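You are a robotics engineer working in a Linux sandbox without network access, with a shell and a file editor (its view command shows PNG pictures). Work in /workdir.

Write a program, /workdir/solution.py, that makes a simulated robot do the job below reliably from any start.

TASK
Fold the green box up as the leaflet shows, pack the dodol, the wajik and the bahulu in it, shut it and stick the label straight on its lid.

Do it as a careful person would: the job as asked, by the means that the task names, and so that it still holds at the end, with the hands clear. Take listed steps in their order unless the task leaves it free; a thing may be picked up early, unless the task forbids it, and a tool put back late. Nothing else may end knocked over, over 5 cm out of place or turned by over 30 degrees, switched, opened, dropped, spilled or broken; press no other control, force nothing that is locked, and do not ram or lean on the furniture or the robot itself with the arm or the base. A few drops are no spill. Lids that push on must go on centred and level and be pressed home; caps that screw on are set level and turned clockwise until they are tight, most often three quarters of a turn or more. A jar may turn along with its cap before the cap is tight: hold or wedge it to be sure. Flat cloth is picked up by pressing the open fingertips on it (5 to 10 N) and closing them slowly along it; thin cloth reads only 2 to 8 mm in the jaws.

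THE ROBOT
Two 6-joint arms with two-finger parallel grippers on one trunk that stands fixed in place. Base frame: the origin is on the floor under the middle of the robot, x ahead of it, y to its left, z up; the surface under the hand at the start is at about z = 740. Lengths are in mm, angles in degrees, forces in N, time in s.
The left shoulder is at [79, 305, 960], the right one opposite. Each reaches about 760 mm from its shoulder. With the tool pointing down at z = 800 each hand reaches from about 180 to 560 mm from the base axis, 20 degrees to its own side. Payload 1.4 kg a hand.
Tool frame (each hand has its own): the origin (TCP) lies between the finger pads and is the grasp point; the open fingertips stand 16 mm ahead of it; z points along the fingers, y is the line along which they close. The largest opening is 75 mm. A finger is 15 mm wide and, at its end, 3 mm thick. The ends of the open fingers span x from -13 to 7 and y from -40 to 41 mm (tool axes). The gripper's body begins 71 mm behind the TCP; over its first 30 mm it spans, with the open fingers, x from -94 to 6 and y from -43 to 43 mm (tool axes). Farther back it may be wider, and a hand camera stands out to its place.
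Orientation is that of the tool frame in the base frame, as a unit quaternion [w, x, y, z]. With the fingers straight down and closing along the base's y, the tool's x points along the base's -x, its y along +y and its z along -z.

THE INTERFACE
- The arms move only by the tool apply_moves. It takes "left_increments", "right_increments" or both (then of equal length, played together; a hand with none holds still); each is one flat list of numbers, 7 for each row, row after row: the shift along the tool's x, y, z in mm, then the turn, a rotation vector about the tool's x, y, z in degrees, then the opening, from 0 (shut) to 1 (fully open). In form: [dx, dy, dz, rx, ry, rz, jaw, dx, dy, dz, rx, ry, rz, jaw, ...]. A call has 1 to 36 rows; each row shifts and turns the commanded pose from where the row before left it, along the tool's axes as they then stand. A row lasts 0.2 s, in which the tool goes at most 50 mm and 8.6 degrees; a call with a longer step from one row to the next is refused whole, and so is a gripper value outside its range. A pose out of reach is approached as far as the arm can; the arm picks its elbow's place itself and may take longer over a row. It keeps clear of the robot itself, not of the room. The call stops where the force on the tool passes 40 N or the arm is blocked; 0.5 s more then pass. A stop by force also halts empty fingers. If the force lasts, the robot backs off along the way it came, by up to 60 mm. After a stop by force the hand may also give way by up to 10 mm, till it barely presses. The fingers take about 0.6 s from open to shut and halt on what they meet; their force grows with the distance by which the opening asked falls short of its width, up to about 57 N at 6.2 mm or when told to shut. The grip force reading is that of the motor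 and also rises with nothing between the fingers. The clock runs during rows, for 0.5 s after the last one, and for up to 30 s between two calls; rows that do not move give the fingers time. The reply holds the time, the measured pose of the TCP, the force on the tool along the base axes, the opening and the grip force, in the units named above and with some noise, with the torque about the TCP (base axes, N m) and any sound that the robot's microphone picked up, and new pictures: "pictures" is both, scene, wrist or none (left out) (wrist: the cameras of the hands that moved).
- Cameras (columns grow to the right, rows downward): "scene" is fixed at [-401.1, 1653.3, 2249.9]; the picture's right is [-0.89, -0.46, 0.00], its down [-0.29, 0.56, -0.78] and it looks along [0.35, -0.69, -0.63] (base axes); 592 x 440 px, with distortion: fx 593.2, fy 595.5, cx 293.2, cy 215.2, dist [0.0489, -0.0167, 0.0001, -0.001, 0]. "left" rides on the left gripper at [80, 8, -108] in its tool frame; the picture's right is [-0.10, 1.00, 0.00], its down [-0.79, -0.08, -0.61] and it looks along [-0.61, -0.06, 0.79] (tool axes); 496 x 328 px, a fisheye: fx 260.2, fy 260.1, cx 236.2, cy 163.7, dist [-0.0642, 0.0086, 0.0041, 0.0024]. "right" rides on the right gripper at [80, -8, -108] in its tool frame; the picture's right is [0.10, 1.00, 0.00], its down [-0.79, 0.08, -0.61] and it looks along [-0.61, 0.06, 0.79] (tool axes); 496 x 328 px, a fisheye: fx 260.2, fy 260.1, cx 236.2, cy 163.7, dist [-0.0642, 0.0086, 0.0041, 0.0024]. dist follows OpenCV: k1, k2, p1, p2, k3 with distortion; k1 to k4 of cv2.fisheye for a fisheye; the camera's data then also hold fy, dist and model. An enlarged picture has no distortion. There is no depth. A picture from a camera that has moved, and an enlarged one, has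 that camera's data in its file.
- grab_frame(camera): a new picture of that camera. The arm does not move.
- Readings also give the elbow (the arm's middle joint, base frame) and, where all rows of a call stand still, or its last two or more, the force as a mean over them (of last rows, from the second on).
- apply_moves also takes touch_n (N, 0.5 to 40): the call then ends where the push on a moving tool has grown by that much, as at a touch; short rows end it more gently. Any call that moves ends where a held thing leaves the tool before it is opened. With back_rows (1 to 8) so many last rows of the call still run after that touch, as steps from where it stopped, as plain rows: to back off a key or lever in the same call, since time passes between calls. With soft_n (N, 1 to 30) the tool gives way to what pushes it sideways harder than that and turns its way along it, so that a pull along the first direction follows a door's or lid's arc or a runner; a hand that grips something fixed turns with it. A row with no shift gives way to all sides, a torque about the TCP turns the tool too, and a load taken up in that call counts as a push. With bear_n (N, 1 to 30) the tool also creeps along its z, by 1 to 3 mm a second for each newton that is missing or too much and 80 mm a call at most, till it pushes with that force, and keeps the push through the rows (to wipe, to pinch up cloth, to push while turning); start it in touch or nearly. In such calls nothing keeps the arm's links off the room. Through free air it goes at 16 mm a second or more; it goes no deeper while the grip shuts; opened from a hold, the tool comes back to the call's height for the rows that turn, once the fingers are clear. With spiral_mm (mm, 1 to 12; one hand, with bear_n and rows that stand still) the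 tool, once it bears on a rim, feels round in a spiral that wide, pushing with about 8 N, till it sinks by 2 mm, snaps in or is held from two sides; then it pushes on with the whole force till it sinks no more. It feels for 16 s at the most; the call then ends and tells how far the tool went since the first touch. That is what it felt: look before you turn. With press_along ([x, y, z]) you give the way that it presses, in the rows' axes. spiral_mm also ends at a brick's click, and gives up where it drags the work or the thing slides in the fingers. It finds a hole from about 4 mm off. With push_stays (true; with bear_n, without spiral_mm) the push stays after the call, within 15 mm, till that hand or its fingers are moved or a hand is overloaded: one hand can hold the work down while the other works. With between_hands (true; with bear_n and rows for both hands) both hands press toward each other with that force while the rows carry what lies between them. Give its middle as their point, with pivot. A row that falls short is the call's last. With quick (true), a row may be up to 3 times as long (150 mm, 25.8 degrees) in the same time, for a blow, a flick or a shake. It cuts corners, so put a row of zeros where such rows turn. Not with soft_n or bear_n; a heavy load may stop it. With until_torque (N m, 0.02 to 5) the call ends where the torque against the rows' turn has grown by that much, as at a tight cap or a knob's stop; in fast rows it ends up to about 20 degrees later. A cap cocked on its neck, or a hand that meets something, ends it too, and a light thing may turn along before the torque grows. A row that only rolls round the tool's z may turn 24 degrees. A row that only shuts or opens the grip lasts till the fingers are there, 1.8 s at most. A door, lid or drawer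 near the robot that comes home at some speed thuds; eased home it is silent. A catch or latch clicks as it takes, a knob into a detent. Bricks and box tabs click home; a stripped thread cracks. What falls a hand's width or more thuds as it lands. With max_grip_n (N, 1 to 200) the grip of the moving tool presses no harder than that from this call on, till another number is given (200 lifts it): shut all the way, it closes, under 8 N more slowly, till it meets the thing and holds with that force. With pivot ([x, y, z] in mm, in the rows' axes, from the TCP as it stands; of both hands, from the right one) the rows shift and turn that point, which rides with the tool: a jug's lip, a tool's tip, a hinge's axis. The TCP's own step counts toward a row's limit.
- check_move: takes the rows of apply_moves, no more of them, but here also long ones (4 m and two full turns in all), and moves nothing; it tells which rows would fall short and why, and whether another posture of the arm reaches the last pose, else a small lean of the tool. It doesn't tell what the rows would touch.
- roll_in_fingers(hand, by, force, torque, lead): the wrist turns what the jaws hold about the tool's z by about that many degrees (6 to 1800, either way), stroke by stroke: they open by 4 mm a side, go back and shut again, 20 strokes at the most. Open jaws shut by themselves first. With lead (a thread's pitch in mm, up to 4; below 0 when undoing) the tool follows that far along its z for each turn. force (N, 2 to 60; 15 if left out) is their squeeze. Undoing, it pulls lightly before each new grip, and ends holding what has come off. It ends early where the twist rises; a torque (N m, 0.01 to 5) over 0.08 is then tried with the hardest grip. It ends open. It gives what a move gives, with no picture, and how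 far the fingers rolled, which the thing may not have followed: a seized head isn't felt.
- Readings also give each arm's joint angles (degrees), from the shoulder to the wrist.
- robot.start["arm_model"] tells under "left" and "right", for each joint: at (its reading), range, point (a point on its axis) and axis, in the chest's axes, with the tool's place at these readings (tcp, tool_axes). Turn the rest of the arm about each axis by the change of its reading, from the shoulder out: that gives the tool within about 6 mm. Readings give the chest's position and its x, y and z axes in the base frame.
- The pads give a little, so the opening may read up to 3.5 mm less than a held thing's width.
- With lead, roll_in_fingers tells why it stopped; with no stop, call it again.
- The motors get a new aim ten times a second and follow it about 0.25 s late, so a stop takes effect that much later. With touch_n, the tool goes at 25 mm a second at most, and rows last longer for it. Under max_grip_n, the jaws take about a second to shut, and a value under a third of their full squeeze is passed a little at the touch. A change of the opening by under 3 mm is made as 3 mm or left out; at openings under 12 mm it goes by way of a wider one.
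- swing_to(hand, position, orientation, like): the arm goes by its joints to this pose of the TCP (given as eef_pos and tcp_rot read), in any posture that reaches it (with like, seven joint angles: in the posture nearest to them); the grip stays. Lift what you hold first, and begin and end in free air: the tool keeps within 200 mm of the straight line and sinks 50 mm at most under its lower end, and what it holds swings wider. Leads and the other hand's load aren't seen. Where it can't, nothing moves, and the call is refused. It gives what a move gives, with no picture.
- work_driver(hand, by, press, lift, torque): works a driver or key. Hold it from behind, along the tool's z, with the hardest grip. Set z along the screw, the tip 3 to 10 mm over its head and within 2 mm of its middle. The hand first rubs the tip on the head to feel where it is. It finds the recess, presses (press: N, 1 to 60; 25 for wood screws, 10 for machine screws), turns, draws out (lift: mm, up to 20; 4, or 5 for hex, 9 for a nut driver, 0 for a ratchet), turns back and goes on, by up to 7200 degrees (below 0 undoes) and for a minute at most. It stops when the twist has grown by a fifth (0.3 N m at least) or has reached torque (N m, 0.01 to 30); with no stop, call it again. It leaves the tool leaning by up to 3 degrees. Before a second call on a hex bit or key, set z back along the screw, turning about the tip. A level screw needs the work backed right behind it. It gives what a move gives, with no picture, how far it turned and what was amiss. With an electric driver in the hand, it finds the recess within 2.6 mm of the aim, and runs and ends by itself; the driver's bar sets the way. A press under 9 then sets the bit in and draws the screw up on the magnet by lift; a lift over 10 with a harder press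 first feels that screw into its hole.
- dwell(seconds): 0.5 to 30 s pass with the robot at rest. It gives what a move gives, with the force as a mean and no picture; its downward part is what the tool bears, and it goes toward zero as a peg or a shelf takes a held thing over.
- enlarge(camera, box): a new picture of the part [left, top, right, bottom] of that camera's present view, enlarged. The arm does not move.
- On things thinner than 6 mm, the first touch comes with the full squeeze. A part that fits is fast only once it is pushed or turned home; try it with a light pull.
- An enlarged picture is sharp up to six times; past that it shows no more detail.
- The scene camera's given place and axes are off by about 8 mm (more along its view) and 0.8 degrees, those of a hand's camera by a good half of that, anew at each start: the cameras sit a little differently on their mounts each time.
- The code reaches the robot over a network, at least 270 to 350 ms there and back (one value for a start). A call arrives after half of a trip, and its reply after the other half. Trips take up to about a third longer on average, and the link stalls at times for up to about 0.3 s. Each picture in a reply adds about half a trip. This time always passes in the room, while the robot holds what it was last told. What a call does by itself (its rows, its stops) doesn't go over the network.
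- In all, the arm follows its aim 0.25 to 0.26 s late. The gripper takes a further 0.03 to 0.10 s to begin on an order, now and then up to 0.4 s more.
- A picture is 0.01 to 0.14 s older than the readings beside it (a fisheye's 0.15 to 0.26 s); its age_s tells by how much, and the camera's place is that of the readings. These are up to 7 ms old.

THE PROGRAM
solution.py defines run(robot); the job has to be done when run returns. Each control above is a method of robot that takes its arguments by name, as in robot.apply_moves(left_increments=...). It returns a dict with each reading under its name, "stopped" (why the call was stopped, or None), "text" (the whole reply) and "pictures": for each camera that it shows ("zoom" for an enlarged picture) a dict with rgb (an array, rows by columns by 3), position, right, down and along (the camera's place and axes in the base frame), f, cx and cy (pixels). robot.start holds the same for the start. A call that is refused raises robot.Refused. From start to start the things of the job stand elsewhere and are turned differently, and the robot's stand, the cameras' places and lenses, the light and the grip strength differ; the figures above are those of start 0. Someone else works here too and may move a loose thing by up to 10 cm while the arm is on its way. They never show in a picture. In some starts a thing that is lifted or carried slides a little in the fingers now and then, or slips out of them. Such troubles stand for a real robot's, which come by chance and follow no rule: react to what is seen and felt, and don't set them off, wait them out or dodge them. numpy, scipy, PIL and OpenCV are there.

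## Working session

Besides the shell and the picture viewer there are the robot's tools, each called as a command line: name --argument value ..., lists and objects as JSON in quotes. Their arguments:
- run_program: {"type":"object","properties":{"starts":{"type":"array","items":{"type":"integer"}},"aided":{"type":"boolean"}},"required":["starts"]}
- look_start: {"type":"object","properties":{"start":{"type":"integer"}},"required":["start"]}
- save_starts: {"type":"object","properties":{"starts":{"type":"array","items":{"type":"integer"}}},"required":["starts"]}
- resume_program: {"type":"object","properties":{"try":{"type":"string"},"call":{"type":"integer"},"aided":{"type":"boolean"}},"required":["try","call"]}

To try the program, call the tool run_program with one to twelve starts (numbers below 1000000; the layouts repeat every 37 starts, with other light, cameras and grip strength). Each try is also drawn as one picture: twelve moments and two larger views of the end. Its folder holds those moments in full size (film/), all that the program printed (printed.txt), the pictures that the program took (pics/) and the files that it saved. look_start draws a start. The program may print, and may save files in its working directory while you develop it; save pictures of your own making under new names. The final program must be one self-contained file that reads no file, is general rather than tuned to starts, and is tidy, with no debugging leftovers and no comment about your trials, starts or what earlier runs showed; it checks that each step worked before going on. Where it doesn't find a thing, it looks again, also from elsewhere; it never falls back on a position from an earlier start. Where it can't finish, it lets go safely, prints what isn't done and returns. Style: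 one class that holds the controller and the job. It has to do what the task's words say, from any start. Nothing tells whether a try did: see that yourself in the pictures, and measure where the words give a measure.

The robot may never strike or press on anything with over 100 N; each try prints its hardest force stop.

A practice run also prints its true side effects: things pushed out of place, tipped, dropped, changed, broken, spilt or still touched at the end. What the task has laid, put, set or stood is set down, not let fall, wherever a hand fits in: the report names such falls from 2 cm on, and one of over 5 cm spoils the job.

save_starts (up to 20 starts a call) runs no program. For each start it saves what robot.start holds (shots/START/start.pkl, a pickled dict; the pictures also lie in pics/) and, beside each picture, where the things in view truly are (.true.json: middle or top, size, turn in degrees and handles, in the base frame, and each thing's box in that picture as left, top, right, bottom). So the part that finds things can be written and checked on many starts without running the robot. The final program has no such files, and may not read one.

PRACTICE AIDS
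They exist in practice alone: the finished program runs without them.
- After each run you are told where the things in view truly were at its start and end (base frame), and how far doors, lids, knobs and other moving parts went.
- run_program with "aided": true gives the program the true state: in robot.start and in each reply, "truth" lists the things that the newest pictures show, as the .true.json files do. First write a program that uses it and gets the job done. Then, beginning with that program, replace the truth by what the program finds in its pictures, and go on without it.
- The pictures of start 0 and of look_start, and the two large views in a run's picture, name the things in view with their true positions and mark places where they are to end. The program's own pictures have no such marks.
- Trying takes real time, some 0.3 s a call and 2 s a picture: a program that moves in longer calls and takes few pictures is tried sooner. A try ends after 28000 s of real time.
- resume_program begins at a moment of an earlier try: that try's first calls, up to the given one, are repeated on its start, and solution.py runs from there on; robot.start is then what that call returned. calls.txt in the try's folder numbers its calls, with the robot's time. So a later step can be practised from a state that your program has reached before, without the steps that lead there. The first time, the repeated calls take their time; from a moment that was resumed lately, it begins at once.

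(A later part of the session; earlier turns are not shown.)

```bash
cd /workdir && cat src/50_pack.py
```

```text
    # ---------------------------------------------------------------- packing

    @staticmethod
    def sweet_grips():
        """The poses of a hand on a sweet, and their costs."""
        lean, offset = choices(GRIP_LEANS, GRIP_OFFSETS)
        return placed(spin(Z, 90) @ spin(Y, 180 + lean), np.c_[0 * lean, offset, 3 + 0 * lean],
                      np.c_[-6.3 * np.sign(lean), 0 * lean, 0 * lean]), abs(lean) / 4 + abs(offset) / 3

    def sweet_step(self, title, name, places, costs, jaws, grips=None):
        """A hand comes down to a sweet at one of some places (box frame), changes its opening and goes up again."""
        poses, grip_costs = self.sweet_grips()
        k, grip = choices(range(len(places)), range(len(poses)) if grips is None else grips)
        goals = places[k] @ poses[grip]
        lifts = ((0, -36, 92), (0, -4, 72), (0, -2, 24)) if title == "put" else ((0, 0, 55), (0, 0, 24))
        ways = [to(shift(lift) @ goals, step=20) for lift in lifts]
        step = self.step(f"{title} the {name}", self.put, costs[k] + grip_costs[grip], (name, *self.packed),
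                         above=[dict(ways[0], jaw=jaws[0])], near=ways[1:], down=[to(goals, step=8)],
                         jaw=[to(jaw=jaws[1], rows=2)], up=[dict(way) for way in ways[::-1]])
        step.grips, step.name, step.places, step.down = grip, name, places[k], goals
        return step

    def takes(self, name, grips=None, askew=False):
        """The jobs that take a sweet off the table, the best first. Askew, the fingers turn it as they close."""
        yaw, roll = choices((0, 16, -16, 32, -32), (0, 9, -9)) if askew else np.zeros((2, 1))
        turns = pose(spin(Z, yaw) @ spin(Y, roll), np.outer(abs(roll) / 2.6, Z))
        places = inv(self.box) @ self.things[name][1] @ np.vstack([turns, pose(spin(Z, 180)) @ turns])
        step = self.sweet_step("take", name, places, np.tile(abs(yaw) / 2 + abs(roll), 2), (OPEN if askew else 68, SWEET[0]), grips)
        return sorted((job for h in HANDS for job in self.variants(step, h, self.box, 0, 60)), key=lambda job: job.cost)

    def take(self, job):
        """Takes a sweet with a light grip, after a last look at it from above."""
        h, name = job.hand, job.step.name
        planned = self.things[name][1]
        self.approach(job)
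        view = self.shoot(h)
        seen = view.found.get(name)
        if seen is None and self.sweet_at(view, name, carry(planned, np.outer((-34, -27, 27, 34), Y) + SWEET * Z)).sum() > 1:
            seen = planned
        if seen is None or norm(seen[:3, 3] - planned[:3, 3]) > 20:
            raise Snag(f"the {name} is not where it was")
        turn = wrap(2 * (heading(seen) - heading(planned))) / 2
        job.place = planar(*seen[:2, 3], heading(planned) + turn) @ inv(planned) @ self.box
        for phase in ("near", "down"):
            self.play(job, phase)
            self.settle(h)
        self.arms[h].load = 40
        self.play(job, "jaw", max_grip_n=SWEET_GRIP)
        self.await_jaws(h)
        self.note(name, None)
        self.check_grip(h, name)
        self.play(job, "up")
        self.check_grip(h, name)

    def nudge_step(self, name, side, end):
        """Shut fingers push a sweet's long side, in the middle or at one end, to where it is easier to take."""
        place, shoulder = self.things[name][1], self.arms["left"].points[0]
        shares = np.array([0, 0.25, 0.5, 0.75, 1])
        moves = swing(-17 * end * Y, Z, 60 * side * end * shares) if end else shift(np.outer(shares, -70 * side * X))
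        start, after = (carry(inv(place @ move), shoulder)[:2] for move in moves[[0, -1]])
        turns, tilts = uprights((20, 36, 50, 58))
        turns = spin(Z, np.degrees(np.arctan2(start[1], start[0]))) @ turns
        balls, radii = carry(pose(turns, 8 * Z), self.fingers[:, :3]), self.fingers[:, 3]
        out = SWEET[0] / 2 + np.where(balls[..., 2] - radii < SWEET[2], radii - side * balls[..., 0], 0).max(1).clip(max=13)
        goals = inv(self.box) @ place @ pose(turns, carry(moves, np.c_[side * out, 29 * end + 0 * out, 8 + 0 * out]))
        clear = shift((inv(self.box) @ place)[:3, 0] * side * 7) @ goals[0]
        costs = tilts / 12 + out / 8 + max(norm(after) - 560, 260 - norm(after), 0) / 2 + abs(unit(after)[0]) * (8 if norm(after) < 625 else -12)
        step = self.step("push the " + name, self.nudge, costs, (name,), above=[to(shift(0, 0, 40) @ clear, jaw=0)], near=[to(clear, step=12)],
                         push=[to(goal, step=9) for goal in goals], leave=[to(shift(0, 0, 50) @ goals[-1])])
        step.name, step.aim = name, place @ moves[-1]
        return step if norm(after) < max(norm(start), 610) else None

    def free_sweet(self, name):
        """Pushes a sweet that can't be taken as it lies, or moves the box away from it."""
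        steps = [self.nudge_step(name, side, end) for side in (1, -1) for end in (1, 0, -1)]
        jobs = [self.arrange(step, self.box) for step in steps if step]
        if any(jobs):
            return self.nudge(min(filter(None, jobs), key=lambda job: job.step.costs[job.hand][job.index]))
        self.obstacles[name] = block(self.things[name][1], np.array([170, 170, 200]))
        self.advance([(0, self.spread_step(0))], move=True)

    def nudge(self, job):
        self.approach(job)
        self.play(job, "near", max_grip_n=200)
        self.settle(job.hand)
        self.play(job, "push")
        self.note(job.step.name, job.step.aim)
        self.play(job, "leave")

    def check_grip(self, h, name):
        if not SWEET[0] - 8 < self.width(h) < SWEET[0] + 5:
            self.arms[h].load = 0
            raise Snag(f"the {name} is not in the fingers")

    def sweet_at(self, view, name, points):
        """Whether a view shows a sweet's wrapper at each of some points."""
        return sample(np.float32(self.wrappers(view)[name]), project(view.camera, carry(inv(self.eye(view)), points)), 0) > 0.5

    def slipped(self, job, view):
        """How far the sweet has slid along itself in the fingers, from where its nearer end is seen."""
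        h, step = job.hand, job.step
        sweet = self.where(h) @ inv(step.down[job.index]) @ step.places[job.index]
        way = np.sign(carry(inv(sweet), self.eye(view)[:3, 3])[1])
        offs = np.arange(-18.0, 19)
        height = SWEET[2] * (abs(carry(inv(sweet), self.eye(view)[:3, 3])[1]) < SWEET[1] / 2)
        seen = self.sweet_at(view, step.name, carry(sweet, np.outer(way * (SWEET[1] / 2 + offs), Y) + height * Z))
        return sweet[:3, 1] * way * (offs[seen].max() + 0.5 if seen.any() else 0)

    def put(self, job):
        """Sets down the sweet that a hand carries."""
        h, a = job.hand, self.arms[job.hand]
        self.begin(job)
        self.check_grip(h, job.step.name)
        job.place = shift(-self.slipped(job, self.shoot(h)) * (1, 1, 0)) @ job.place
        self.play(job, "near")
        self.settle(h)
        self.check_grip(h, job.step.name)
        self.play(job, "down")
        self.move({h: to(force=-1.5 * Z, rows=2)})
        self.note(job.step.name, job.place @ job.step.places[job.index] @ shift(0, 0, -job.step.places[job.index, 2, 3]))
        a.load = 0
        self.play(job, "jaw")
        self.play(job, "up")

    def put_step(self, name, places, costs, takes=None):
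        """The step that sets a sweet down at one of some places: with any grip, or with those by which it can be taken."""
        grips = takes and sorted({job.step.grips[job.index] for job in takes})
        step = self.sweet_step("put", name, np.vstack([places, places @ pose(spin(Z, 180))]), np.tile(costs, 2), (SWEET[0], SWEET[0] + 7), grips)
        for h in HANDS if takes else ():
            step.gaps[h][~np.isin(step.grips, [job.step.grips[job.index] for job in takes if job.hand == h])] = -1
        return step

    def free_spots(self, grips):
        """Poses (box frame) on the free table at which the left hand can take a sweet with one of some grips, and their costs."""
        x, y, yaw = choices(np.arange(self.table_edge + 80, 540, 40), range(100, 520, 40), range(0, 360, 24))
        places = planar(x, y, yaw)
        blocks = [*self.obstacles.values(), *self.box_slabs().values(), block(self.box, np.array([200, 110, 3]))]
        room = np.min([box_distance(carry(inv(frame), places[:, :3, 3] + 30 * Z), low - 200 * Z, high) for frame, low, high in blocks], 0)
        q, spare = self.motor_angles("left", places[:, None] @ self.sweet_grips()[0][grips])
        k = np.flatnonzero((room > 55) & (spare.max(1) > 8))
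        k = k[self.room(self.body("left", q[k, spare[k].argmax(1)], OPEN)) > 8]
        costs = self.random.uniform(0, 8, len(k)) - np.minimum(room[k], 130) / 4 - np.minimum(spare[k].max(1), 20) / 2
        best = np.argsort(costs)[:24]
        return inv(self.box) @ places[k[best]], costs[best]

    def shift_sweet(self, take, put, grips):
        """Takes a sweet and sets it down. If that fails with it still held, sets it down on the table."""
        try:
            self.take(take)
            put.step.run(put)
        except Snag as snag:
            if self.arms[take.hand].load:
                with suppress(Snag):
                    self.check_grip(take.hand, take.step.name)
            self.recover(snag)
            self.inspect(take.hand, {})
            for step in (put.step, self.put_step(take.step.name, *self.free_spots(grips), [take])) * 2:
                step.gaps[take.hand][step.grips != take.step.grips[take.index]], step.gaps[OTHER[take.hand]][:] = -1, -1
                job = self.arms[take.hand].load and self.arrange(step, self.box)
                with suppress(Snag):
                    job and self.put(job)

    def spread_step(self, x):
        """Shut fingers go down between the sweets and open, to make room for one more in the middle."""
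        y, flip, lean = choices((4, -4, -12), (1, -1), (0, 14, -14, 24, -24, 32, -32))
        goals = placed(spin(Z, 90 * flip) @ spin(Y, 180 + lean), np.c_[0 * y, y, 8 + 0 * y], np.c_[-6.3 * np.sign(lean), 0 * y, 0 * y])
        return self.step("make room", self.play_all, abs(lean) / 4 + abs(y - 4), tuple(SWEETS), above=[to(shift(x, -24, 80) @ goals, jaw=OPEN)],
                         near=[to(jaw=0, rows=3), to(shift(x, -4, 60) @ goals), to(shift(x, 0, 22) @ goals, step=25)],
                         down=[to(shift(x, 0, 0) @ goals, step=8)],
                         spread=[to(shift(x * (ROOM - jaw) / ROOM, 0, 0) @ goals, jaw=jaw, rows=2) for jaw in (20, 32, 44, ROOM)],
                         leave=[to(jaw=40, rows=2), to(shift(0, -4, 60) @ goals), to(shift(0, -24, 80) @ goals)])

    def play_all(self, job):
        self.begin(job)
        for phase in list(job.step.phases)[1:]:
            self.play(job, phase, max_grip_n=200)
            if phase == "near":
                self.settle(job.hand)

    def pack(self, name):
        """One try at bringing a sweet into the box, or a step toward it. Tells whether it was there already."""
        if name in self.packed:
            return True
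        if self.packed:
            self.view_inside()
        xs = np.arange(-34.0, 35)
        ends = [carry(spot, np.outer((-42, 0, 42), Y))[:, 0] for other, spot in self.packed.items() if other != name]
        room = np.min([abs(xs[:, None] - end).min(1) - SWEET[0] / 2 for end in ends] or [99 - xs], 0)
        x, room = xs[room.argmax()], room.max()
        if 6 < room < (27.5, 26, 0)[min(self.failures.get("make room", 0), 2)]:
            self.advance([(0, self.spread_step(x))])
            return False
        self.seek(name)
        if name in self.packed:
            return False
        slot = planar(x, 2, 0, 2 * HALF_CARD + SWEET[2] * (room < 26))[None]
        step = self.put_step(name, slot, np.zeros(1))
        grips = np.unique(step.grips[step.gaps["left"] >= min(step.gaps["left"].max(), 1)])
        takes = self.takes(name, grips)
        step = takes and self.put_step(name, slot, np.zeros(1), takes)
        put = step and self.arrange(step, self.box)
        if takes and not put:
            self.advance([(0, step)], move=True)
            return False
        if not put:
            takes = self.takes(name) or self.takes(name, askew=True)
            put = takes and self.arrange(self.put_step(name, *self.free_spots(grips), takes[:12]), self.box)
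        if not put:
            self.free_sweet(name)
            return False
        take = next(job for job in takes if job.hand == put.hand and job.step.grips[job.index] == put.step.grips[put.index])
        self.shift_sweet(take, put, grips)
        self.seek(name)
        return False

    # ---------------------------------------------------------------- shutting

    def wing_step(self, name, yaw):
        """One finger sweeps a wing of the upright lid round and squeezes it toward the lid, which the other finger backs.

        The other hand steadies the lid by its tuck.
        """
        panel, rest, lid = self.panels[name], self.angles[name], self.folded()["lid"]
        flip, lean = choices((1, -1), (40, 30, 48, 55, 20))
        x, costs = panel.axis * flip[:, None], abs(lean - 40) / 5
        lean = lean * np.where(x[:, 1] > 0.5, -1, 1)
        turns = spin(panel.axis, -yaw) @ aimed(-panel.way * cos(lean[:, None]) + x * sin(lean[:, None]), x)
        peak = WING_PEAK
        after = self.set_by(rest, peak, FLAP_TIME)

        def at(a, share=1.0, clear=0, back=0, radius=44, **more):
            frame, wide = self.folded({name: a})[name], max(a, 90)
            jaw = radius * max(sin(wide) / cos(yaw), sin(wide + yaw)) + 3 + (peak - wide) / 10
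            tip = np.c_[-6.3 * np.sign(lean), np.sign(turns[:, 2, 1]) * (jaw / 2 + 2.7 * max(cos(a), 0)), 0 * flip]
            point = carry(frame, (panel.hinge + radius * panel.way) * (1, 0, 0) + 178 * Y - clear * Z)
            force = frame[:3, 2] * (1, a < 100, 1) * share * self.moment(name, a if share == 1 else peak) / radius
            return to(placed(lid[:3, :3] @ turns, point, tip) @ shift(0, 0, -back), jaw=jaw, at=tip, force=force, angles={name: a}, **more)

        angles = [a for a in (15, 30, 45, 60, 75, 90, 105, 120, 134) if rest + 6 < a < peak - 6]
        step = self.step(
            f"bend {name} at {yaw}", self.push, costs, (name, "lid"), True,
            above=[at(rest, 0, 15, 65)], over=[at(rest, 0, 15)] + [at(a, rows=1 + (a > 100)) for a in (rest, *angles, peak)],
            leave=[at(after + (peak - after) * t, t, radius=38 - 6 * t, rows=3) for t in (0.72, 0.35, 0)]
            + [at(after - 6, 0, 8, radius=38), at(after - 6, 0, 8, 60)])
        step.holds, step.after, step.disturbs = dict(over=FLAP_TIME), {name: after}, ["lid", "tuck"]
        ways, _, costs = self.pinch_ways("tuck", (10, -10, 35, -35, 58, -58), (0, 14, -14, 28, -28, 42, -42, 55, -55), self.angles["tuck"], 38, True)
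        step.holders, step.hold = self.step("hold", None, costs, ("tuck",), above=ways[:1], on=[dict(ways[1], angles={name: 125})]), 1.0
        return step

    def tuck_step(self, peak):
        """A hand pinches the tuck of the upright lid and turns it over, pressing the box to the table through the lid."""
        rests = {name: self.angles[name] for name in ("lid", "tuck")}
        start, lid = max(rests["tuck"], 0), max(rests["lid"] - 5, 0)
        ways, grip, costs = self.pinch_ways("tuck", (0, 30, -30, 52, -52, 66, -66), (0, 20, -20, 38, -38, 48, -48, 56, -56, 64, -64, 72, -72, 80, -80), start, 26)
        rest = self.set_by(start, peak, TUCK_TIME)

        def at(a):
            return self.linked("tuck", grip, {"lid": lid, "tuck": a}, rests, PINCH_PRESS)

        step = self.step("fold the tuck", self.fold, costs, ("tuck", "lid"), above=ways[:1], pinch=ways[1:],
                         over=[at(a) for a in np.linspace(start, peak, 9)[1:]], back=[at(a) for a in np.linspace(peak, rest + 8, 4)[1:]],
                         leave=self.letting_go("tuck", grip, {"lid": lid, "tuck": rest + 8}))
        step.seconds, step.after, step.disturbs = TUCK_TIME, {"tuck": rest}, ["lid"]
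        return step

    def shut_step(self, heel, bent):
        """The front finger pushes the tuck down till the jaws hold tuck and lid as a wedge. The hand swings the wedge over
        till the tuck's end is behind the front wall and lets the tuck go, and the rear finger pushes the lid home."""
        spot, flip, lean = choices((0, 24, -24, 48, -48), (1, -1), (0, 14, -14, 28, -28))
        x, costs = X * flip[:, None], abs(lean) / 4 + abs(spot) / 8
        upright = aimed(-Z * cos(lean[:, None]) + x * sin(lean[:, None]), x)
        start, rest, corner = self.angles["lid"], self.angles["tuck"], self.panels["tuck"].hinge * Y
        first, caught = np.clip(start, 28, 48), max(rest + 12, 100)

        def at(angles, tilt, point, finger, jaw, force, **more):
            tip = np.c_[-6.3 * np.sign(lean), finger * np.sign(upright[:, 1, 1]) * jaw / 2, 0 * lean]
            return to(placed(spin(X, tilt) @ upright, point + X * spot[:, None], tip), jaw=jaw, at=tip, force=force, angles=angles, **more)

        def on_tuck(lid, tuck, clear=0, up=0, **more):
            angles = {"lid": lid, "tuck": tuck}
            frames = self.folded(angles)
            front, rear, normal = carry(frames["tuck"], corner + 43 * Y), carry(frames["lid"], corner - heel * Y), frames["lid"][:3, 2]
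            tilt = np.clip(np.degrees(np.arctan2(*(rear - front)[:0:-1])), -14, 36)
            jaw = (rear - front) @ normal / (spin(X, tilt) @ Y @ normal) + clear
            push = frames["tuck"][:3, 2] * self.moment("tuck", tuck) / 43 if clear else normal * self.moment("lid", lid) / 90 - Z * 1.2
            return at(angles, tilt, front + up * Z, -1, min(jaw, OPEN), push, **more)

        def on_lid(lid, back, tilt=0, jaw=OPEN, up=0, press=0.8, **more):
            point = carry(self.folded({"lid": lid})["lid"], corner - back * Y)
            return at({"lid": lid, "tuck": 90 + (90 - lid) * 0.7}, tilt, point + up * Z, 1, jaw, -Z * press, **more)

        above = on_tuck(start, rest, OPEN, 55)
        step = self.step(
            "shut the lid", self.shut, costs, ("lid", "tuck"), above=[above], near=[on_tuck(start, rest, OPEN, 12)],
            over=[on_tuck(start + (first - start) * t, rest + (caught - rest) * t ** 1.5, 12 - 9 * t, rows=2) for t in (0, 0.25, 0.5, 0.75, 1)],
            down=[on_tuck(max(lid, first), np.interp(lid, (first, first + 16), (caught, bent)) if lid < 52 else bent, rows=2)
                  for lid in range(32, 73, 5)],
            home=[on_lid(lid, heel, tilt, jaw, rows=3) for lid, tilt, jaw in ((72, 30, 38), (75, 20, 46), (78, 10, 55), (82, 0, 64))]
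            + [on_lid(90, heel - 6, press=3.5, rows=5), to(rows=2)],
            press=[on_lid(90, heel - 6, press=LID_PRESS, rows=4)],
            leave=[on_lid(90, heel - 6, press=0, rows=4), on_lid(90, heel - 6, up=70, press=0)],
            away=[dict(above, angles={"lid": 45})])
        step.after, step.disturbs, tuck = {"lid": 90}, ["tuck"], self.set_by(rest, bent, 6)
        step.mishaps = [{"lid": lid, "tuck": tuck if lid < 60 else 90 + (90 - lid) * 0.7} for lid in (15, 30, 46, 66, 78)]
        return step

    def shut(self, job):
        h = job.hand
        self.begin(job)
        for phase in ("near", "over", "down", "home"):
            self.play(job, phase, max_grip_n=200)
            if phase != "home":
                self.settle(h)
        if self.where(h)[2, 3] < self.arms[h].goal[2, 3] + 3:
            self.angles.update(tuck=90, back=91)
            self.play(job, "press")
            self.wait(FLAP_TIME)
        self.play(job, "leave")
        self.play(job, "away")

    def press_step(self, title, points, force):
        """Shut fingertips press straight down on some points, one after the other."""
        turns, tilts = uprights()
        ways = []
        for point in points:
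            ways += [to(pose(turns, point + 14 * Z), force=0 * Z, rows=2), to(pose(turns, point), force=-2 * Z, rows=2),
                     to(force=-force * Z, rows=2), to(rows=2), to(pose(turns, point + 14 * Z), force=0 * Z, rows=3)]
        return self.step(title, self.play_all, tilts / 3, tuple(self.panels), above=[to(pose(turns, points[0] + 70 * Z), jaw=OPEN)],
                         near=[to(jaw=0, rows=3), to(pose(turns, points[0] + 15 * Z))], press=ways,
                         leave=[to(pose(turns, points[-1] + 70 * Z))])

    def shut_lid(self):
        """One try at shutting the lid, at a place where it can then be labelled. Tells whether it was shut already."""
        a = self.angles
        if a["lid"] > 86:
            return True
        steps = []
        if a["lid"] < 20:
            steps = [(abs(yaw) / 10, self.wing_step(side + " wing", yaw)) for side in HANDS if a[side + " wing"] < 82 for yaw in (0, 18, -18)]
            steps = steps or [(rank, self.tuck_step(peak)) for rank, peak in ((0, 102), (1, 95)) if a["tuck"] < 48]
        if a["lid"] > 64 and not self.failures.get("press the lid home"):
            steps = [(0, self.press_step("press the lid home", [LID - 40 * Y + x * X for x in (0, 55, -55)], 15))]
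            steps[0][1].after = {"lid": 90}
        if not steps:
            bent, lay = 138 + min(a["lid"], 40) / 5, self.lay_step(dict.fromkeys(self.peels(), 0))
            steps = [(abs(heel - 48), self.shut_step(heel, bent)) for heel in (48, 52, 44)]
            for _, step in steps:
                step.needs = [lay] * (self.slack < 12)
            self.failures.pop("press the lid home", 0)
        self.advance(steps)
        return False

    # ---------------------------------------------------------------- labelling

    @staticmethod
    def label_grips(places):
        """Poses of a hand that holds the end of a label at some places; their slopes, kinds of hold, and costs."""
        flips, leans = choices((1, -1), (0, 18, -18, 33, -33, -48, -62))
        k, slope, kind = choices(range(len(places)), (45, 35, 55, 65, 76), range(len(flips)))
        turns = aimed(Y * cos(slope[:, None]) - Z * sin(slope[:, None]), X * flips[kind, None]) @ spin(Y, leans[kind])
        return places[k], pose(turns, -LABEL_GRIP * Y), slope, kind, abs(slope - 42) / 1.5 + abs(leans[kind]) / 3.5

    def peel_step(self, draw):
        """A hand pinches the end of the label that stands out from the feeder, and takes the label off, drawing it back by a share."""
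        places, grips, _, kinds, costs = self.label_grips((inv(self.box) @ self.things["label"][1])[None])
        step = self.step("peel the label", self.peel, costs, ("label", "feeder"),
                         above=[to(places @ grips @ shift(0, 0, -48 - 12 * draw), jaw=44)], near=[to(places @ grips @ shift(0, 0, -25))],
                         on=[to(places @ grips)], pinch=[to(jaw=22, rows=2), to(places @ grips @ shift(0, 0, -1), jaw=0, rows=4)],
                         off=[to(places @ shift(0, -back * draw, up) @ grips, step=6) for back, up in ((6, 8), (18, 30), (30, 85))])
        step.kinds = kinds
        return step

    def peels(self):
        """The best job that takes the label, for each hand and each kind of hold."""
        for step in map(self.peel_step, (1, 0, -0.6)):
            jobs = {(h, step.kinds[job.index]): job for h in HANDS for job in self.variants(step, h, self.box, 0, 72)[::-1]}
            if jobs:
                return jobs
        return {}

    def peel(self, job):
        h = job.hand
        self.approach(job)
        for phase in ("near", "on"):
            self.play(job, phase)
            self.settle(h)
        self.play(job, "pinch", max_grip_n=200)
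        self.play(job, "off")
        self.arms[h].load, self.label_hold = 40, (h, job.step.kinds[job.index])

    def lay_step(self, holds):
        """The label's free end is set on the lid and the rest lowered after it; the other hand holds it while the fingers leave.

        holds: the hands and kinds of hold to choose from, with their costs.
        """
        places, grips, slopes, kinds, costs = self.label_grips(planar(*LID[:2], np.array([0, 180]), LID[2]))
        free = LABEL[1] / 2 + LABEL_GRIP

        def at(angle, up=0, back=0, jaw=0, **more):
            lifts = np.c_[0 * slopes, LABEL_DRAG + free * (1 - cos(angle)) - back + jaw / 2 * sin(slopes),
                          free * sin(angle) + up + (3 + jaw / 2) * cos(slopes)]
            return to(places @ shift(lifts) @ grips, jaw=jaw, **more)

        step = self.step("lay the label", self.lay, costs, tuple(self.panels), True,
                         above=[at(slopes, 40, angles={"lid": 90, "tuck": 90})], near=[at(slopes, 12)],
                         down=[at(slopes * share, step=6) for share in (1, 0.75, 0.5, 0.25, 0)] + [to(force=-2 * Z, rows=2)],
                         leave=[at(0 * slopes, 1, 0, 20, force=0 * Z, rows=3), at(0 * slopes, 3, 34, 20, step=5), at(0 * slopes, 60, 50, 20)])
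        step.spots, step.hold = [LID + (x, y, 0) for x in (0, 16, -16) for y in (-32, -22, 22, 32)], 7.0
        step.held_from = -4
        for h in HANDS:
            extra = np.array([holds.get((h, kind), np.inf) for kind in kinds])
            step.gaps[h][np.isinf(extra)], step.costs[h] = -1, step.costs[h] + extra.clip(max=0)
        step.kinds = kinds
        return step

    def lay_job(self, holds):
        """The best way to lay a label that is held in one of some ways: with the other hand's help, or else without."""
        step = self.lay_step(holds)
        for step.held in True, False:
            job = self.arrange(step, self.box)
            if job:
                return job
        raise Snag("the label can't be brought to the lid")

    def lay(self, job):
        self.begin(job)
        self.play(job, "near")
        self.settle(job.hand)
        self.arms[job.hand].load = 0
        self.play(job, "down")
        if job.holder:
            with suppress(Snag):
                self.hold(job)
        self.play(job, "leave")
        self.end(job)

    def label_on_lid(self):
        """Looks at the shut box from above. Returns the label's pose in the box frame, if it lies on the lid."""
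        for h in "right", "left", "right":
            view = self.view_of(h, self.box @ shift(LID), np.array([150, 100, 0]), (200, 270))
            if view and self.look(h, view):
                place = self.spot_label(view, carry(self.box, LID), 45, True)
                return None if place is None else inv(self.box) @ place
        raise Snag("the lid can't be seen")

    def stick_label(self):
        """One try at taking the label to the lid, or at rubbing it on once it lies there. Tells whether that is done."""
        if not any(a.load for a in self.arms.values()):
            place = self.label_on_lid()
            if place is not None:
                spots = carry(place, [(x, y, 0) for x, y in ((0, 0), (-19, 29), (19, 29), (19, 0), (19, -29), (-19, -29), (-19, 0))])
                return self.advance([(0, self.press_step("press the label on", spots, 7))])
            self.seek_label()
            peels = self.peels()
            lay = self.lay_job({hold: job.cost for hold, job in peels.items()})
            self.peel(peels[lay.hand, lay.step.kinds[lay.index]])
        self.lay(self.lay_job({self.label_hold: 0}))
        return False
```

```bash
cd /workdir && sleep 100; cat v/out50.txt
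```

```text
0 [ 363.  128. -136.] edge 209 | 30 steps 6 slides 927s cpu 152 |  Lli Lt Lf Ff Ff >375,146,-122 Lri !is ... >374,211,-131 >337,133,-40 liftlid !is Pb >472,76,-68 Plbe Plfe Prbe Prfe Fli raiseleft rollleft >468,112,-47 Fri raiseright >407,84,-77 rollright , line 25, in persist
    if 'dodol' in lack or 'not shut' in lack: pickle.dump(s.__dict__|dict(get_bearings=None), open(f'/workdir/sim/out/dry{s.n}_{lack.split()[1]}.pkl','wb'))
                                              ~~~~~~~~~~~^^^^^^^^^^^^^^^^^^^^^^^^^^^^^^^^^^^^^^^^^^^^^^^^^^^^^^^^^^^^^^^^^^^^^^^^^^^^^^^^^^^^^^^^^^^^^^^^^^^
AttributeError: Can't get local object 'load.<locals>.<lambda>'
```

```bash
cd /workdir && pkill -f bgdry.sh; pkill -f dry.py; cat dry.py
```

```text
import glob, pickle, sys, time, os, json, re, traceback
os.environ['OPENBLAS_NUM_THREADS']='1'
exec(''.join(open(f).read() for f in sorted(glob.glob('/workdir/src/[0-8]*.py'))))
np.set_printoptions(precision=0, suppress=True, linewidth=200)
EDGE={9:144,22:224,21:189,8:193,19:223}
class Dry(Packer):
    """Kinematics only."""
    def send(s, orders, **o): s.clock += .2*max(map(len,orders.values()))+.9
    def wait(s, t): s.clock += t
    def joints(s, h): return s.arms[h].q if hasattr(s.arms[h],'q') else Packer.joints(s,h)
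    def width(s, h): return 9 if vars(s).get('rolling') and s.arms[h].jaw < 1 and s.arms[h].effort[2] > -3 else 46 if s.arms[h].load else max(s.arms[h].jaw, 2)
    def settle(s,*a,**k): s.clock += 1.5
    def adjust(s): pass
    def anchor(s, h): pass
    def press_tabs(s, job): s.clicks = 2; s.clock += 45
    def roll(s, job): s.rolling = True; Packer.roll(s, job); s.rolling = False
    def shoot(s, h): s.clock += .6; return SimpleNamespace(hand=h,q=s.arms[h].q,found={k:v[1] for k,v in s.things.items()})
    def look(s,*a,**k): return None
    def slipped(s,*a): return 0*Z
    def seek(s, name): s.clock += 5; return
    def seek_label(s): s.clock += 5
    def await_jaws(s, h): s.clock += 1
    def view_inside(s): s.clock += 5
    def persist(s, lack, f, n):
        if 'dodol' in lack or 'not shut' in lack: pickle.dump(s.__dict__|dict(get_bearings=None), open(f'/workdir/sim/out/dry{s.n}_{lack.split()[1]}.pkl','wb'))
        if lack.split()[1] == STOP: raise Snag('stop')
        if s.skip and s.skip not in lack: return
        s.skip=None; Packer.persist(s, lack, f, n)
    def label_on_lid(s): return shift(LID) if s.log[-1].startswith('lay') else None
    def begin(s, job):
        t=job.step.title
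        s.log.append('>%d,%d,%d'%tuple(np.r_[job.way[-1,:2,3],heading(job.way[-1])]) if hasattr(job,'way') else re.sub(r' from.*','',t).replace('left ','l').replace('right ','r').replace('lever ','L').replace('fold ','F').replace('push ','P').replace(' the ','').replace(' ','').replace('wing','w').replace('inner','i').replace('front','f').replace('back','b').replace('ear','e').replace('tuck','t'))
        Packer.begin(s, job); s.ok=True
    def nudge(s, job):
        Packer.nudge(s, job); s.log.append('nudge')
    def recover(s, e):
        if sum(x[0]=='!' for x in s.log)>10: raise RuntimeError('stuck')
        os.environ.get('TB') and traceback.print_exc()
        s.log.append('!'+str(e).split()[-1]); s.ok=False; Packer.recover(s,e)
    def inspect(s, h, after, *more):
        s.clock += 3
        if s.ok:
            s.angles.update(after)
            if s.log[-1]=='liftlid': s.angles['tuck']=7
            if s.log[-1]=='pushback': s.angles['lid']=float(os.environ.get('LID',7))
            if any('outer' in k and v>85 for k,v in after.items()): s.angles.update({k:90 for k in s.angles if 'ear' in k and k.split()[0] in list(after)[0]},front=88,back=87)
            if len(s.log)>1 and s.log[-1]=='makeroom':
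                for k,v in s.packed.items(): s.packed[k]=planar(np.sign(v[0,3])*54,3,0,3)
            if 'ear' not in s.log[-1] and s.log[-1][0] in '>F': s.box_places.append(s.box_places[-1]+s.random.normal(0,1,3)*(6,6,2))
        s.ok=False
def load(n, seed=0):
    st=pickle.load(open(f'/workdir/shots/{n}/start.pkl','rb')); p=Dry(SimpleNamespace(start=st,check_move=lambda **k:{},Refused=KeyError)); p.log=[]; p.clock=95; p.ok=False; p.random=np.random.default_rng(seed)
    T={t['name']:t for f in glob.glob(f'/workdir/shots/{n}/pics/*.true.json') for t in json.load(open(f))['things']}
    p.box_places=[np.r_[T['green box']['centre'][:2],T['green box']['yaw']]]
    for i,k in enumerate(SWEETS): t=T.get(k,dict(centre=[300+110*i,480],yaw=40*i)); p.note(k,planar(*t['centre'][:2],t['yaw']))
    t=T.get('label',dict(centre=[400,-380],yaw=-90)); L=planar(*t['centre'][:2],t['yaw']); p.note('label',L@shift(0,0,75)); p.note('feeder',L@shift(0,44,0))
    floor=carry(p.box,np.c_[p.panels['floor'].outline,np.zeros(4)])[:,0].min()
    p.table_edge=EDGE.get(n,min(floor-25,260,min(v[1][0,3] for v in p.things.values())-60))
    p.note_leaflet()
    p.get_bearings=lambda:None; p.T=T; p.n=n; p.skip=None
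    return p
def again(n, stage):
    p=Dry.__new__(Dry); p.__dict__.update(pickle.load(open(f'/workdir/sim/out/dry{n}_{stage}.pkl','rb'))); p.get_bearings=lambda:None; p.skip=stage; p.log=[]; p.clock=0; p.note_leaflet(); [vars(a).setdefault('adrift',False) for a in p.arms.values()]; return p
FROM, STOP = (sys.argv[2:]+['-','-'])[:2]
def print(*a, **k): p.log.append(' '.join(map(str,a))) if 'again' not in a[0] else 0
if __name__=='__main__':
  for n in eval(sys.argv[1]):
    p=load(n%37,n) if FROM=='-' else again(n,FROM); t=time.time(); b=p.box_places[0]
    try: p.work()
    except RuntimeError: pickle.dump(p.__dict__|dict(get_bearings=None), open(f'/workdir/sim/out/dry{n}_dead.pkl','wb')); p.log.append(str({k:round(v) for k,v in p.angles.items() if v})+str(p.box_places[-1]))
    except Exception: p.log.append(traceback.format_exc()[-400:])
    sys.stdout.write(f"{n} {b} edge {p.table_edge:.0f} | {len(p.log)} steps {sum(x[0]=='>' for x in p.log)} slides {p.clock:.0f}s cpu {time.time()-t:.0f} | {re.sub(r'(( [^ ]+){1,4}?)\1{2,}',r'\1 ...',' '+' '.join(p.log))}\n"); sys.stdout.flush()
```

```bash
cd /workdir && sed -i 's/check_move=lambda \*\*k:{}/check_move=dict/' dry.py && grep -n "def objection" -A16 src/10_arm.py && ls -t v/*.txt | head -5 && head -c 2500 v/$(ls -t v | grep -m1 'dry.*all\|out4')
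```

```text
226:    def objection(self, plans):
227-        """What the robot has against leading a hand through waypoints, with the other at the end of its own. Nothing moves."""
228-        arms, self.arms = self.arms, {h: copy(a) for h, a in self.arms.items()}
229-        try:
230-            orders = self.orders(plans, 14)
231-        finally:
232-            self.arms = arms
233-        rows = {}
234-        for h, order in orders.items():
235-            q, jaws = zip(*(order[-1 if rows else round(k)] for k in np.linspace(0, len(order) - 1, 36)))
236-            rows[h + "_increments"] = self.increments([arms[h].told, *self.aims(arms[h], q)], jaws).ravel().tolist()
237-        with suppress(self.robot.Refused):
238-            return next((text for key, text in self.robot.check_move(**rows).items() if "fall short" in key), None)
239-        return None
240-
241-    def send(self, orders, **options):
242-        """Plays rows of joint angles and openings. A flap that shifts in the fingers halts a call, which is then taken up again."""
v/out50.txt
v/dry.txt
v/out.txt
v/b.txt
v/dryall.txt
0 [ 363.  128. -136.] edge 209 | 15 steps 1 slides 336s cpu 51 |  Lli Lt Lf Ff Ff >373,124,-117 Lri !is ... {'front': 84, 'tuck': 25, 'left inner': 25, 'right inner': 25}[ 365.  121. -118.]
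1 [222. 133. -87.] edge 138 | 39 steps 10 slides 1377s cpu 125 |  Lt >282,133,-87 Lri >283,129,-85 Lli >311,115,-76 Lf Ff Ff >299,74,-62 liftlid Pb Prbe Prfe >308,74,-104 Plbe Plfe Fli >343,80,-110 raiseleft rollleft >360,102,-85 Fri >418,107,-92 raiseright >399,90,-100 rollright putdodol putwajik makeroom putbahulu bendlwat-18byt bendrwat18byt bendtat-15bylw >384,94,-49 shutlid laylabel presslabelon done
2 [ 368. -205.  -57.] edge 241 | 37 steps 8 slides 1332s cpu 129 |  Lli Lf Ff Pf >352,-173,-110 Lri >338,-185,-110 Lt >370,-57,-136 liftlid >377,-44,-151 >377,-57,-144 Pb >462,-81,-114 Plbe Plfe Prbe Prfe Fli raiseleft >436,-86,-88 rollleft Fri raiseright rollright putdodol putwajik makeroom putbahulu bendlwat-18byt bendrwat-18byt bendtat-15bylw >372,-94,-59 shutlid laylabel presslabelon done
3 [425. -61.  50.] edge 260 | 34 steps 7 slides 1312s cpu 123 |  Lli Lf Ff Lt >434,3,129 Lri >376,151,-137 liftlid >456,59,-175 Pb Prbe Prfe >399,55,-117 Plbe Plfe >397,48,-117 raiseleft rollleft Fri raiseright rollright putdodol putwajik makeroom putbahulu bendrwat18byt >418,66,-92 bendlwat-18byt bendtat-15bylw >398,67,-127 shutlid laylabel presslabelon done
4 [ 366.  -59. -118.] edge 184 | 36 steps 6 slides 1362s cpu 118 |  Lli Lri Lf Ff >347,-32,-124 Lt >329,-8,-133 liftlid Pb Plbe Plfe >348,-11,-94 Prbe Prfe Fli Fri >387,-22,-91 raiseleft rollleft >450,-3,-93 raiseright rollright putdodol putwajik putwajik makeroom putbahulu putbahulu bendrwat0byt bendlwat-18byt bendtat-15bylw >457,-3,-47 shutlid laylabel presslabelon done
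5 [461.  50. 141.] edge 162 | 40 steps 12 slides 1430s cpu 148 |  Lt Lf Ff Lri >449,3,45 Lli >381,-30,-14 liftlid >438,-39,5 >446,-22,1 >431,-50,3 >438,-36,4 Pb >432,-32,-61 Plbe Plfe Prbe Prfe Fli raiseleft rollleft >495,28,-76 raiseright >461,54,-104 rollright putdodol putwajik makeroom putbahulu putbahulu bendrwat-18byt >462,54,-94 bendlwat-18byt >442,60,-95 bendtat-15byrw >433,61,-45 shutlid laylabel presslabelon done
6 [ 251.  -17. -112.] edge 139 | 41 steps 7 slides 1255s cpu 134 |  Lli Lt >287,2,-88 Lri >307,0,-71 Lf Ff Ff >292,4,-65 liftlid >310,1,-56 Pb Prbe Prfe >353,2,-81 Plbe Plfe Fri raiseright rollright >330,-15,-97 Fli >382,-15,-67 raiseleft rollleft putdodol putdodol putwajik makeroom putbahulu bendlwat18byt bendrwat-18byt bendtat-15bylw !is 
```

```bash
cd /workdir && grep -h -m1 '^edge' runs/0{28,40,42}_start*/out.txt | awk '{print $2}' | tr '\n' ' '; echo; for d in runs/0{28,40,42}_start*; do n=${d##*start}; e=$(grep -m1 '^edge' $d/out.txt | awk '{printf "%d", $2}'); echo -n "$((n%37)):$e,"; done; echo; T=400 ./dr.sh "[8,19]" - -
```

```text
175.60450754774388 231.9904169972952 280 180.90027141769974 190.17591718960728 188 285.428029368484 178 173.01341518223933 141.72407924030733 156.31200944425106 176.6903186872118 236.29137807835406 290 172 284 177.5174613162347 219.31160666920073 276 183.8264729855639 123.55101648811578 134.9040093084572 221.40872381638172 222.2774397965369 227.11431614570353 175.89062969713677 194.29785207217282 
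0:175,13:231,15:280,2:180,21:190,24:188,3:285,5:178,7:173,9:141,1:156,10:176,11:,12:236,16:290,17:172,18:284,20:177,25:219,26:276,4:183,6:123,14:134,19:221,22:222,23:227,0:175,8:194,
8 [ 349.  -46. -103.] edge 193 | 38 steps 7 slides 1358s cpu 137 |  Lli Lri Lf Ff Ff >328,1,-121 Lt >321,14,-135 liftlid !is >341,20,-141 Pb Plbe Plfe >385,67,-140 Prbe Prfe Fli raiseleft rollleft >414,60,-126 Fri raiseright rollright putdodol putwajik makeroom putbahulu putbahulu >443,34,-99 bendlwat-18 bendrwat-18 >413,2,-115 Fthet shutlid laylabel presslabelon done
19 [ 343.  121. -106.] edge 223 | 37 steps 8 slides 1318s cpu 134 |  Lli Lri Lf Ff Ff >318,97,-79 >305,113,-85 Lt >356,21,-45 liftlid >441,2,-14 Pb Plbe Plfe >385,-14,-52 Prbe Prfe >403,-20,-77 Fli raiseleft rollleft Fri raiseright rollright putdodol putwajik makeroom putbahulu bendlwat18 bendrwat-18 >417,-3,-68 Fthet >429,-3,-58 shutlid laylabel presslabelon done
```

```bash
cd /workdir && sed -i 's/^EDGE=.*/EDGE={0:175,13:231,15:280,2:180,21:190,24:188,3:285,5:178,7:173,9:141,1:156,10:176,12:236,16:290,17:172,18:284,20:177,25:219,26:276,4:183,6:123,14:134,19:221,22:222,23:227,8:194}/' dry.py; for d in runs/042_start* runs/040_start{1,4,6,17}; do echo $d $(ls -lt --time-style=+%H:%M $d/ck*.pkl | awk '{print $6}' | sed -n '1p;$p' | tr '\n' ' ') $(tail -1 $d/calls.txt | cut -c1-60); done; ls -la --time-style=full-iso runs/042_start8 | head; nproc
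```

```text
runs/042_start14 09:14 08:08 667 1876.7 s grab_frame
runs/042_start19 09:10 08:08 614 1733.5 s grab_frame
runs/042_start22 09:22 08:08 569 1816.6 s grab_frame
runs/042_start23 08:48 08:08 422 1290.9 s grab_frame
runs/042_start37 09:12 08:08 533 1828.7 s grab_frame
runs/042_start8 09:06 08:08 609 1688.1 s grab_frame
runs/040_start1 03:26 02:26 501 1469.4 s grab_frame
runs/040_start4 03:20 02:25 506 1362.0 s grab_frame
runs/040_start6 03:37 02:26 595 1671.4 s grab_frame
runs/040_start17 03:54 02:26 705 2048.1 s grab_frame
total 187020
drwxr-xr-x   4 agent agent     4096 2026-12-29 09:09:01.839974080 +0000 .
drwxr-xr-x 116 agent agent     4096 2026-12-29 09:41:25.056045103 +0000 ..
-rw-r--r--   1 agent agent    14375 1970-01-01 00:00:00.000000000 +0000 calls.txt
-rw-r--r--   1 agent agent  2404003 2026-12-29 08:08:56.097072847 +0000 ck0_call42.pkl
-rw-r--r--   1 agent agent  2453469 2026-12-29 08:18:42.711948282 +0000 ck10_call133.pkl
-rw-r--r--   1 agent agent  2458333 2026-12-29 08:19:18.848618108 +0000 ck11_call137.pkl
-rw-r--r--   1 agent agent  2464075 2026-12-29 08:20:39.275867994 +0000 ck12_call149.pkl
-rw-r--r--   1 agent agent  2469957 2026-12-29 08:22:07.843871231 +0000 ck13_call160.pkl
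-rw-r--r--   1 agent agent  2475997 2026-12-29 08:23:33.282955292 +0000 ck14_call173.pkl
2
```

```bash
cd /workdir && cat > e52.py <<'EOF'
from ed import edit
edit('50_pack.py',
 ('''        return sorted((job for h in HANDS for job in self.variants(step, h, self.box, 0, 60)), key=lambda job: job.cost)''',
  '''        jobs = [job for h in HANDS for job in self.variants(step, h, self.box, self.margins.get(step.title, 0), 60)]
        return sorted(jobs, key=lambda job: job.cost)'''),
 ('''        for step in map(self.peel_step, (1, 0, -0.6)):
            jobs = {(h, step.kinds[job.index]): job for h in HANDS for job in self.variants(step, h, self.box, 0, 72)[::-1]}''',
  '''        for share, draw in zip(*choices((1, 0), (1, 0, -0.6))):
            step = self.peel_step(draw)
            margin = share * self.margins.get(step.title, 0)
            jobs = {(h, step.kinds[job.index]): job for h in HANDS for job in self.variants(step, h, self.box, margin, 72)[::-1]}'''))
EOF
PYTHONPATH=. python3 e52.py; grep -n "def choices" -A4 src/00_head.py; sed -i 's/^LIMIT, STEPS, REPEAT = .*/LIMIT, STEPS, REPEAT = 2250, 150, 7.3/' ex/x2.py; ./mk.sh x2; python3 - <<'EOF'
import sys
sys.argv=['x']
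exec(open('/workdir/dry.py').read().split("if __name__")[0])
print=__import__('builtins').print
p=load(8); print(len(p.peels())); print([ (j.hand,round(j.cost)) for j in p.takes('dodol')[:3]])
EOF
```

```text
13
[('left', -33), ('left', -30), ('left', -30)]
```

```bash
cd /workdir && cat src/10_arm.py | sed -n 105,302p
```

```text
        """How far beyond their place the fingertips have to be told for the soft joints to make these torques."""
        return norm((self.chain(a, q + push * (SOFTNESS + GIVE))[0] - self.chain(a, q)[0])[..., :3, 3])

    @staticmethod
    def base(a, learnt):
        return shift(a.points[0]) @ motion(learnt[6:12]) @ shift(-a.points[0])

    def true_pose(self, a, q, learnt):
        """Where the fingertips truly are when the motors of the unloaded arm read q."""
        return self.base(a, learnt) @ self.chain(a, q + learnt[:6] + learnt[18:] * self.torques(a, q))[0]

    def motor_angles(self, h, goal):
        """The readings at which the fingertips truly are at these poses, and the reach to spare."""
        a = self.arms[h]
        true, spare = self.solve(a, inv(self.base(a, a.learnt)) @ goal)
        q = true - a.learnt[:6]
        q = q - a.learnt[18:] * self.torques(a, q)
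        return q, np.minimum(spare, np.minimum(q - a.range[:, 0], a.range[:, 1] - q).min(-1))

    def joints(self, h):
        """The joint angles as read, less what the arm gives under the force that it exerts."""
        a = self.arms[h]
        return self.solve(a, self.read_pose(h))[0] - GIVE * a.push

    def where(self, h):
        """The true pose of the fingertips now."""
        return self.true_pose(self.arms[h], self.joints(h), self.arms[h].learnt)

    def width(self, h):
        return self.reply[h + "_grip_width"]

    # ---------------------------------------------------------------- moving

    def resync(self, h):
        """Takes the hand's present pose for its aim."""
        a = self.arms[h]
        a.effort, a.push, a.sense = np.zeros(7), np.zeros(6), np.zeros(6)
        a.q, a.goal = self.joints(h), self.where(h)

    def anchor(self, h):
        """Tells a free hand an absolute pose, since a call that fell short leaves its commanded pose in doubt."""
        a, (place, turn, joints) = self.arms[h], (self.reply[h + key] for key in ("_eef_pos", "_tcp_rot", "_joint angles"))
        with suppress(self.robot.Refused):
            told = self.read_pose(h)
            self.reply = self.robot.swing_to(hand=h, position=list(place), orientation=list(turn), like=list(joints))
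            a.told, a.adrift = told, False

    def expand(self, h, ways, step):
        """Rows (pose, effort, jaw, longest lag) that lead the hand through the waypoints. An effort is force, at and twist."""
        a = self.arms[h]
        goal, effort, jaw, rows = a.goal, a.effort, a.jaw, []
        for way in ways if isinstance(ways, list) else [ways]:
            way = way if isinstance(way, dict) else to(way)
            end = goal if way["goal"] is None else way["goal"]
            end_effort = np.r_[way.get("force", effort[:3]), way.get("at", effort[3:6]),
                               way.get("twist", 0 if "force" in way else effort[6])]
            turn, line = six(inv(goal) @ end)[:3], end[:3, 3] - goal[:3, 3]
            if abs(way.get("jaw", jaw) - jaw) >= 3 or way.get("jaw") in (0, OPEN):
                jaw = way["jaw"]
            landing = -line[2] / 6 * (end[2, 3] - abs(end[2, 1]) * jaw / 2 < TABLE + 12)
            n = max(way.get("rows", 1), int(np.ceil(max(norm(line) / way.get("step", step), norm(turn) / 7.5, landing) - 1e-6)))
            for t in np.arange(1, n + 1) / n:
                rows.append((pose(goal[:3, :3] @ spin(turn, t), goal[:3, 3] + line * t), effort + (end_effort - effort) * t,
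                             jaw, way.get("lag", USUAL_LAG)))
            goal, effort = end, end_effort
        return rows

    def move(self, plans, step=30, **options):
        """Leads one hand or both through their waypoints."""
        self.send(self.orders(plans, step), **options)

    def orders(self, plans, step):
        """What the arms have to be told, row by row, allowing for friction and for the soft joints."""
        plans = {h: self.expand(h, ways, step) for h, ways in plans.items()}
        solved = {}
        for h, rows in plans.items():
            a = self.arms[h]
            goals, efforts, _, longest = map(np.array, zip(*rows))
            q, spare = self.motor_angles(h, goals)
            if spare.min() < -1.5:
                raise Snag(f"the {h} hand can't reach there")
            pushes = self.torques(a, q, efforts[:, :3], efforts[:, 3:6]) + self.chain(a, q)[2][..., 2] * efforts[:, 6:] / 1000
            solved[h] = q, pushes * (longest / np.maximum(self.lag(a, q, pushes), longest))[:, None]
        orders = {}
        for h, (q, pushes) in solved.items():
            a, orders[h] = self.arms[h], []
            for angles, a.push, (a.goal, a.effort, a.jaw, _) in zip(q, pushes, plans[h]):
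                a.q, a.sense = angles, np.clip(a.sense + (angles - a.q) / 0.25, -1, 1)
                orders[h].append(self.order(a))
        return orders

    @staticmethod
    def order(a):
        """The joint angles and the opening that an arm has to be told."""
        return a.q + DEAD_BAND * a.sense + a.push * (SOFTNESS + GIVE), 0 if a.load else a.jaw

    def settle(self, *hands, times=2, within=1.0):
        """Nudges the joints that friction has left off their aim."""
        for _ in range(times):
            orders = {}
            for h in hands:
                a = self.arms[h]
                if norm(a.goal[:3, 3] - self.where(h)[:3, 3]) < within:
                    continue
                off = a.q - self.joints(h)
                further = np.where(off * a.sense > 0, a.sense + off / DEAD_BAND, np.sign(off))
                a.sense = np.where(abs(off) > (0.08, 0.08, 0.08, 0.2, 0.2, 0.3), further, a.sense)
                orders[h] = [self.order(a)]
            if orders:
                self.send(orders)

    def aims(self, a, q):
        return self.chain(a, np.clip(q, a.range[:, 0] + 0.4, a.range[:, 1] - 0.4))[0]

    @staticmethod
    def increments(poses, jaws):
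        """The robot's rows that lead from each of some poses of the fingertips to the next."""
        poses = np.array(poses) @ shift(0, 0, -TIP)
        steps = six(inv(poses[:-1]) @ poses[1:])
        return np.c_[steps[:, 3:], steps[:, :3], np.minimum(np.divide(jaws, OPEN), 1)]

    def objection(self, plans):
        """What the robot has against leading a hand through waypoints, with the other at the end of its own. Nothing moves."""
        arms, self.arms = self.arms, {h: copy(a) for h, a in self.arms.items()}
        try:
            orders = self.orders(plans, 14)
        finally:
            self.arms = arms
        rows = {}
        for h, order in orders.items():
            q, jaws = zip(*(order[-1 if rows else round(k)] for k in np.linspace(0, len(order) - 1, 36)))
            rows[h + "_increments"] = self.increments([arms[h].told, *self.aims(arms[h], q)], jaws).ravel().tolist()
        with suppress(self.robot.Refused):
            return next((text for key, text in self.robot.check_move(**rows).items() if "fall short" in key), None)
        return None

    def send(self, orders, **options):
        """Plays rows of joint angles and openings. A flap that shifts in the fingers halts a call, which is then taken up again."""
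        orders = {**{h: [self.order(a)] for h, a in self.arms.items() if a.push.any()}, **orders}
        count, aims, done = max(map(len, orders.values())), {}, 0
        for h, order in orders.items():
            q, jaws = zip(*order, *order[-1:] * (count - len(order)))
            aims[h] = self.aims(self.arms[h], q), np.array(jaws)
        while done < count:
            paths, reached = {h: [self.arms[h].told] for h in aims}, []
            while done < count:
                steps = {h: six(shift(0, 0, TIP) @ inv(paths[h][-1]) @ aims[h][0][done] @ shift(0, 0, -TIP)) for h in aims}
                n = 1 + int(max(max(norm(step[:3]) / 8.5, norm(step[3:]) / 49) for step in steps.values()))
                if len(reached) + n > 36:
                    break
                for h, path in paths.items():
                    path.extend(path[-1] @ shift(0, 0, -TIP) @ motion(steps[h] * np.arange(1, n)[:, None] / n) @ shift(0, 0, TIP))
                    path.append(aims[h][0][done])
                reached, done = reached + [done] * n, done + 1
            rows = {h + "_increments": self.increments(path, aims[h][1][reached]).ravel().tolist() for h, path in paths.items()}
            self.reply = self.robot.apply_moves(**rows, **options)
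            row = self.heed(paths)
            if row is not None:
                done = min(reached[min(row, len(reached) - 1)], count - 1)

    def heed(self, paths):
        """Notes how far the last call has led the hands along their paths, counts its clicks and raises what stopped it.

        If that was only a flap that shifted, returns its row.
        """
        self.clicks += str(self.reply.get("heard")).count("click")
        short = next((f"{key}: {text}" for key, text in self.reply.items() if "out of reach" in key), "")
        fault = self.reply["stopped"] or short
        row, lack = (int(found[1]) if found else 0 for found in (re.search(word + r" (\d+)", fault) for word in ("row", "short by")))
        for h, path in paths.items():
            a = self.arms[h]
            a.told = path[-1]
            if self.reply["stopped"]:
                a.told = self.chain(a, self.solve(a, self.read_pose(h))[0] + GIVE * a.push * 0.7)[0]
            elif short and 0 < row < len(path):
                back = six(inv(path[row]) @ path[row - 1])
                a.told = path[row] @ motion(back * min(lack / (norm(back[3:]) + 0.1), 1) * short.startswith(h))
            if fault:
                a.adrift = a.push.any() or not self.reply["stopped"]
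        if not fault:
            return None
        if "held thing left" in fault and row and not any(self.arms[h].load for h in paths):
            return row
        for h in paths:
            self.resync(h)
        raise Snag("the arm stopped: " + fault)

    def await_jaws(self, h):
        """Gives closing fingers the time to meet what is between them."""
        for _ in range(5):
            before = self.width(h)
            self.send({h: [self.order(self.arms[h])]})
            if before - self.width(h) < 0.5:
                return

    def wait(self, seconds):
        self.reply = self.robot.dwell(seconds=seconds)
        self.heed({h: [self.arms[h].told] for h in HANDS if f"{h} hand" in str(self.reply["stopped"])})
```

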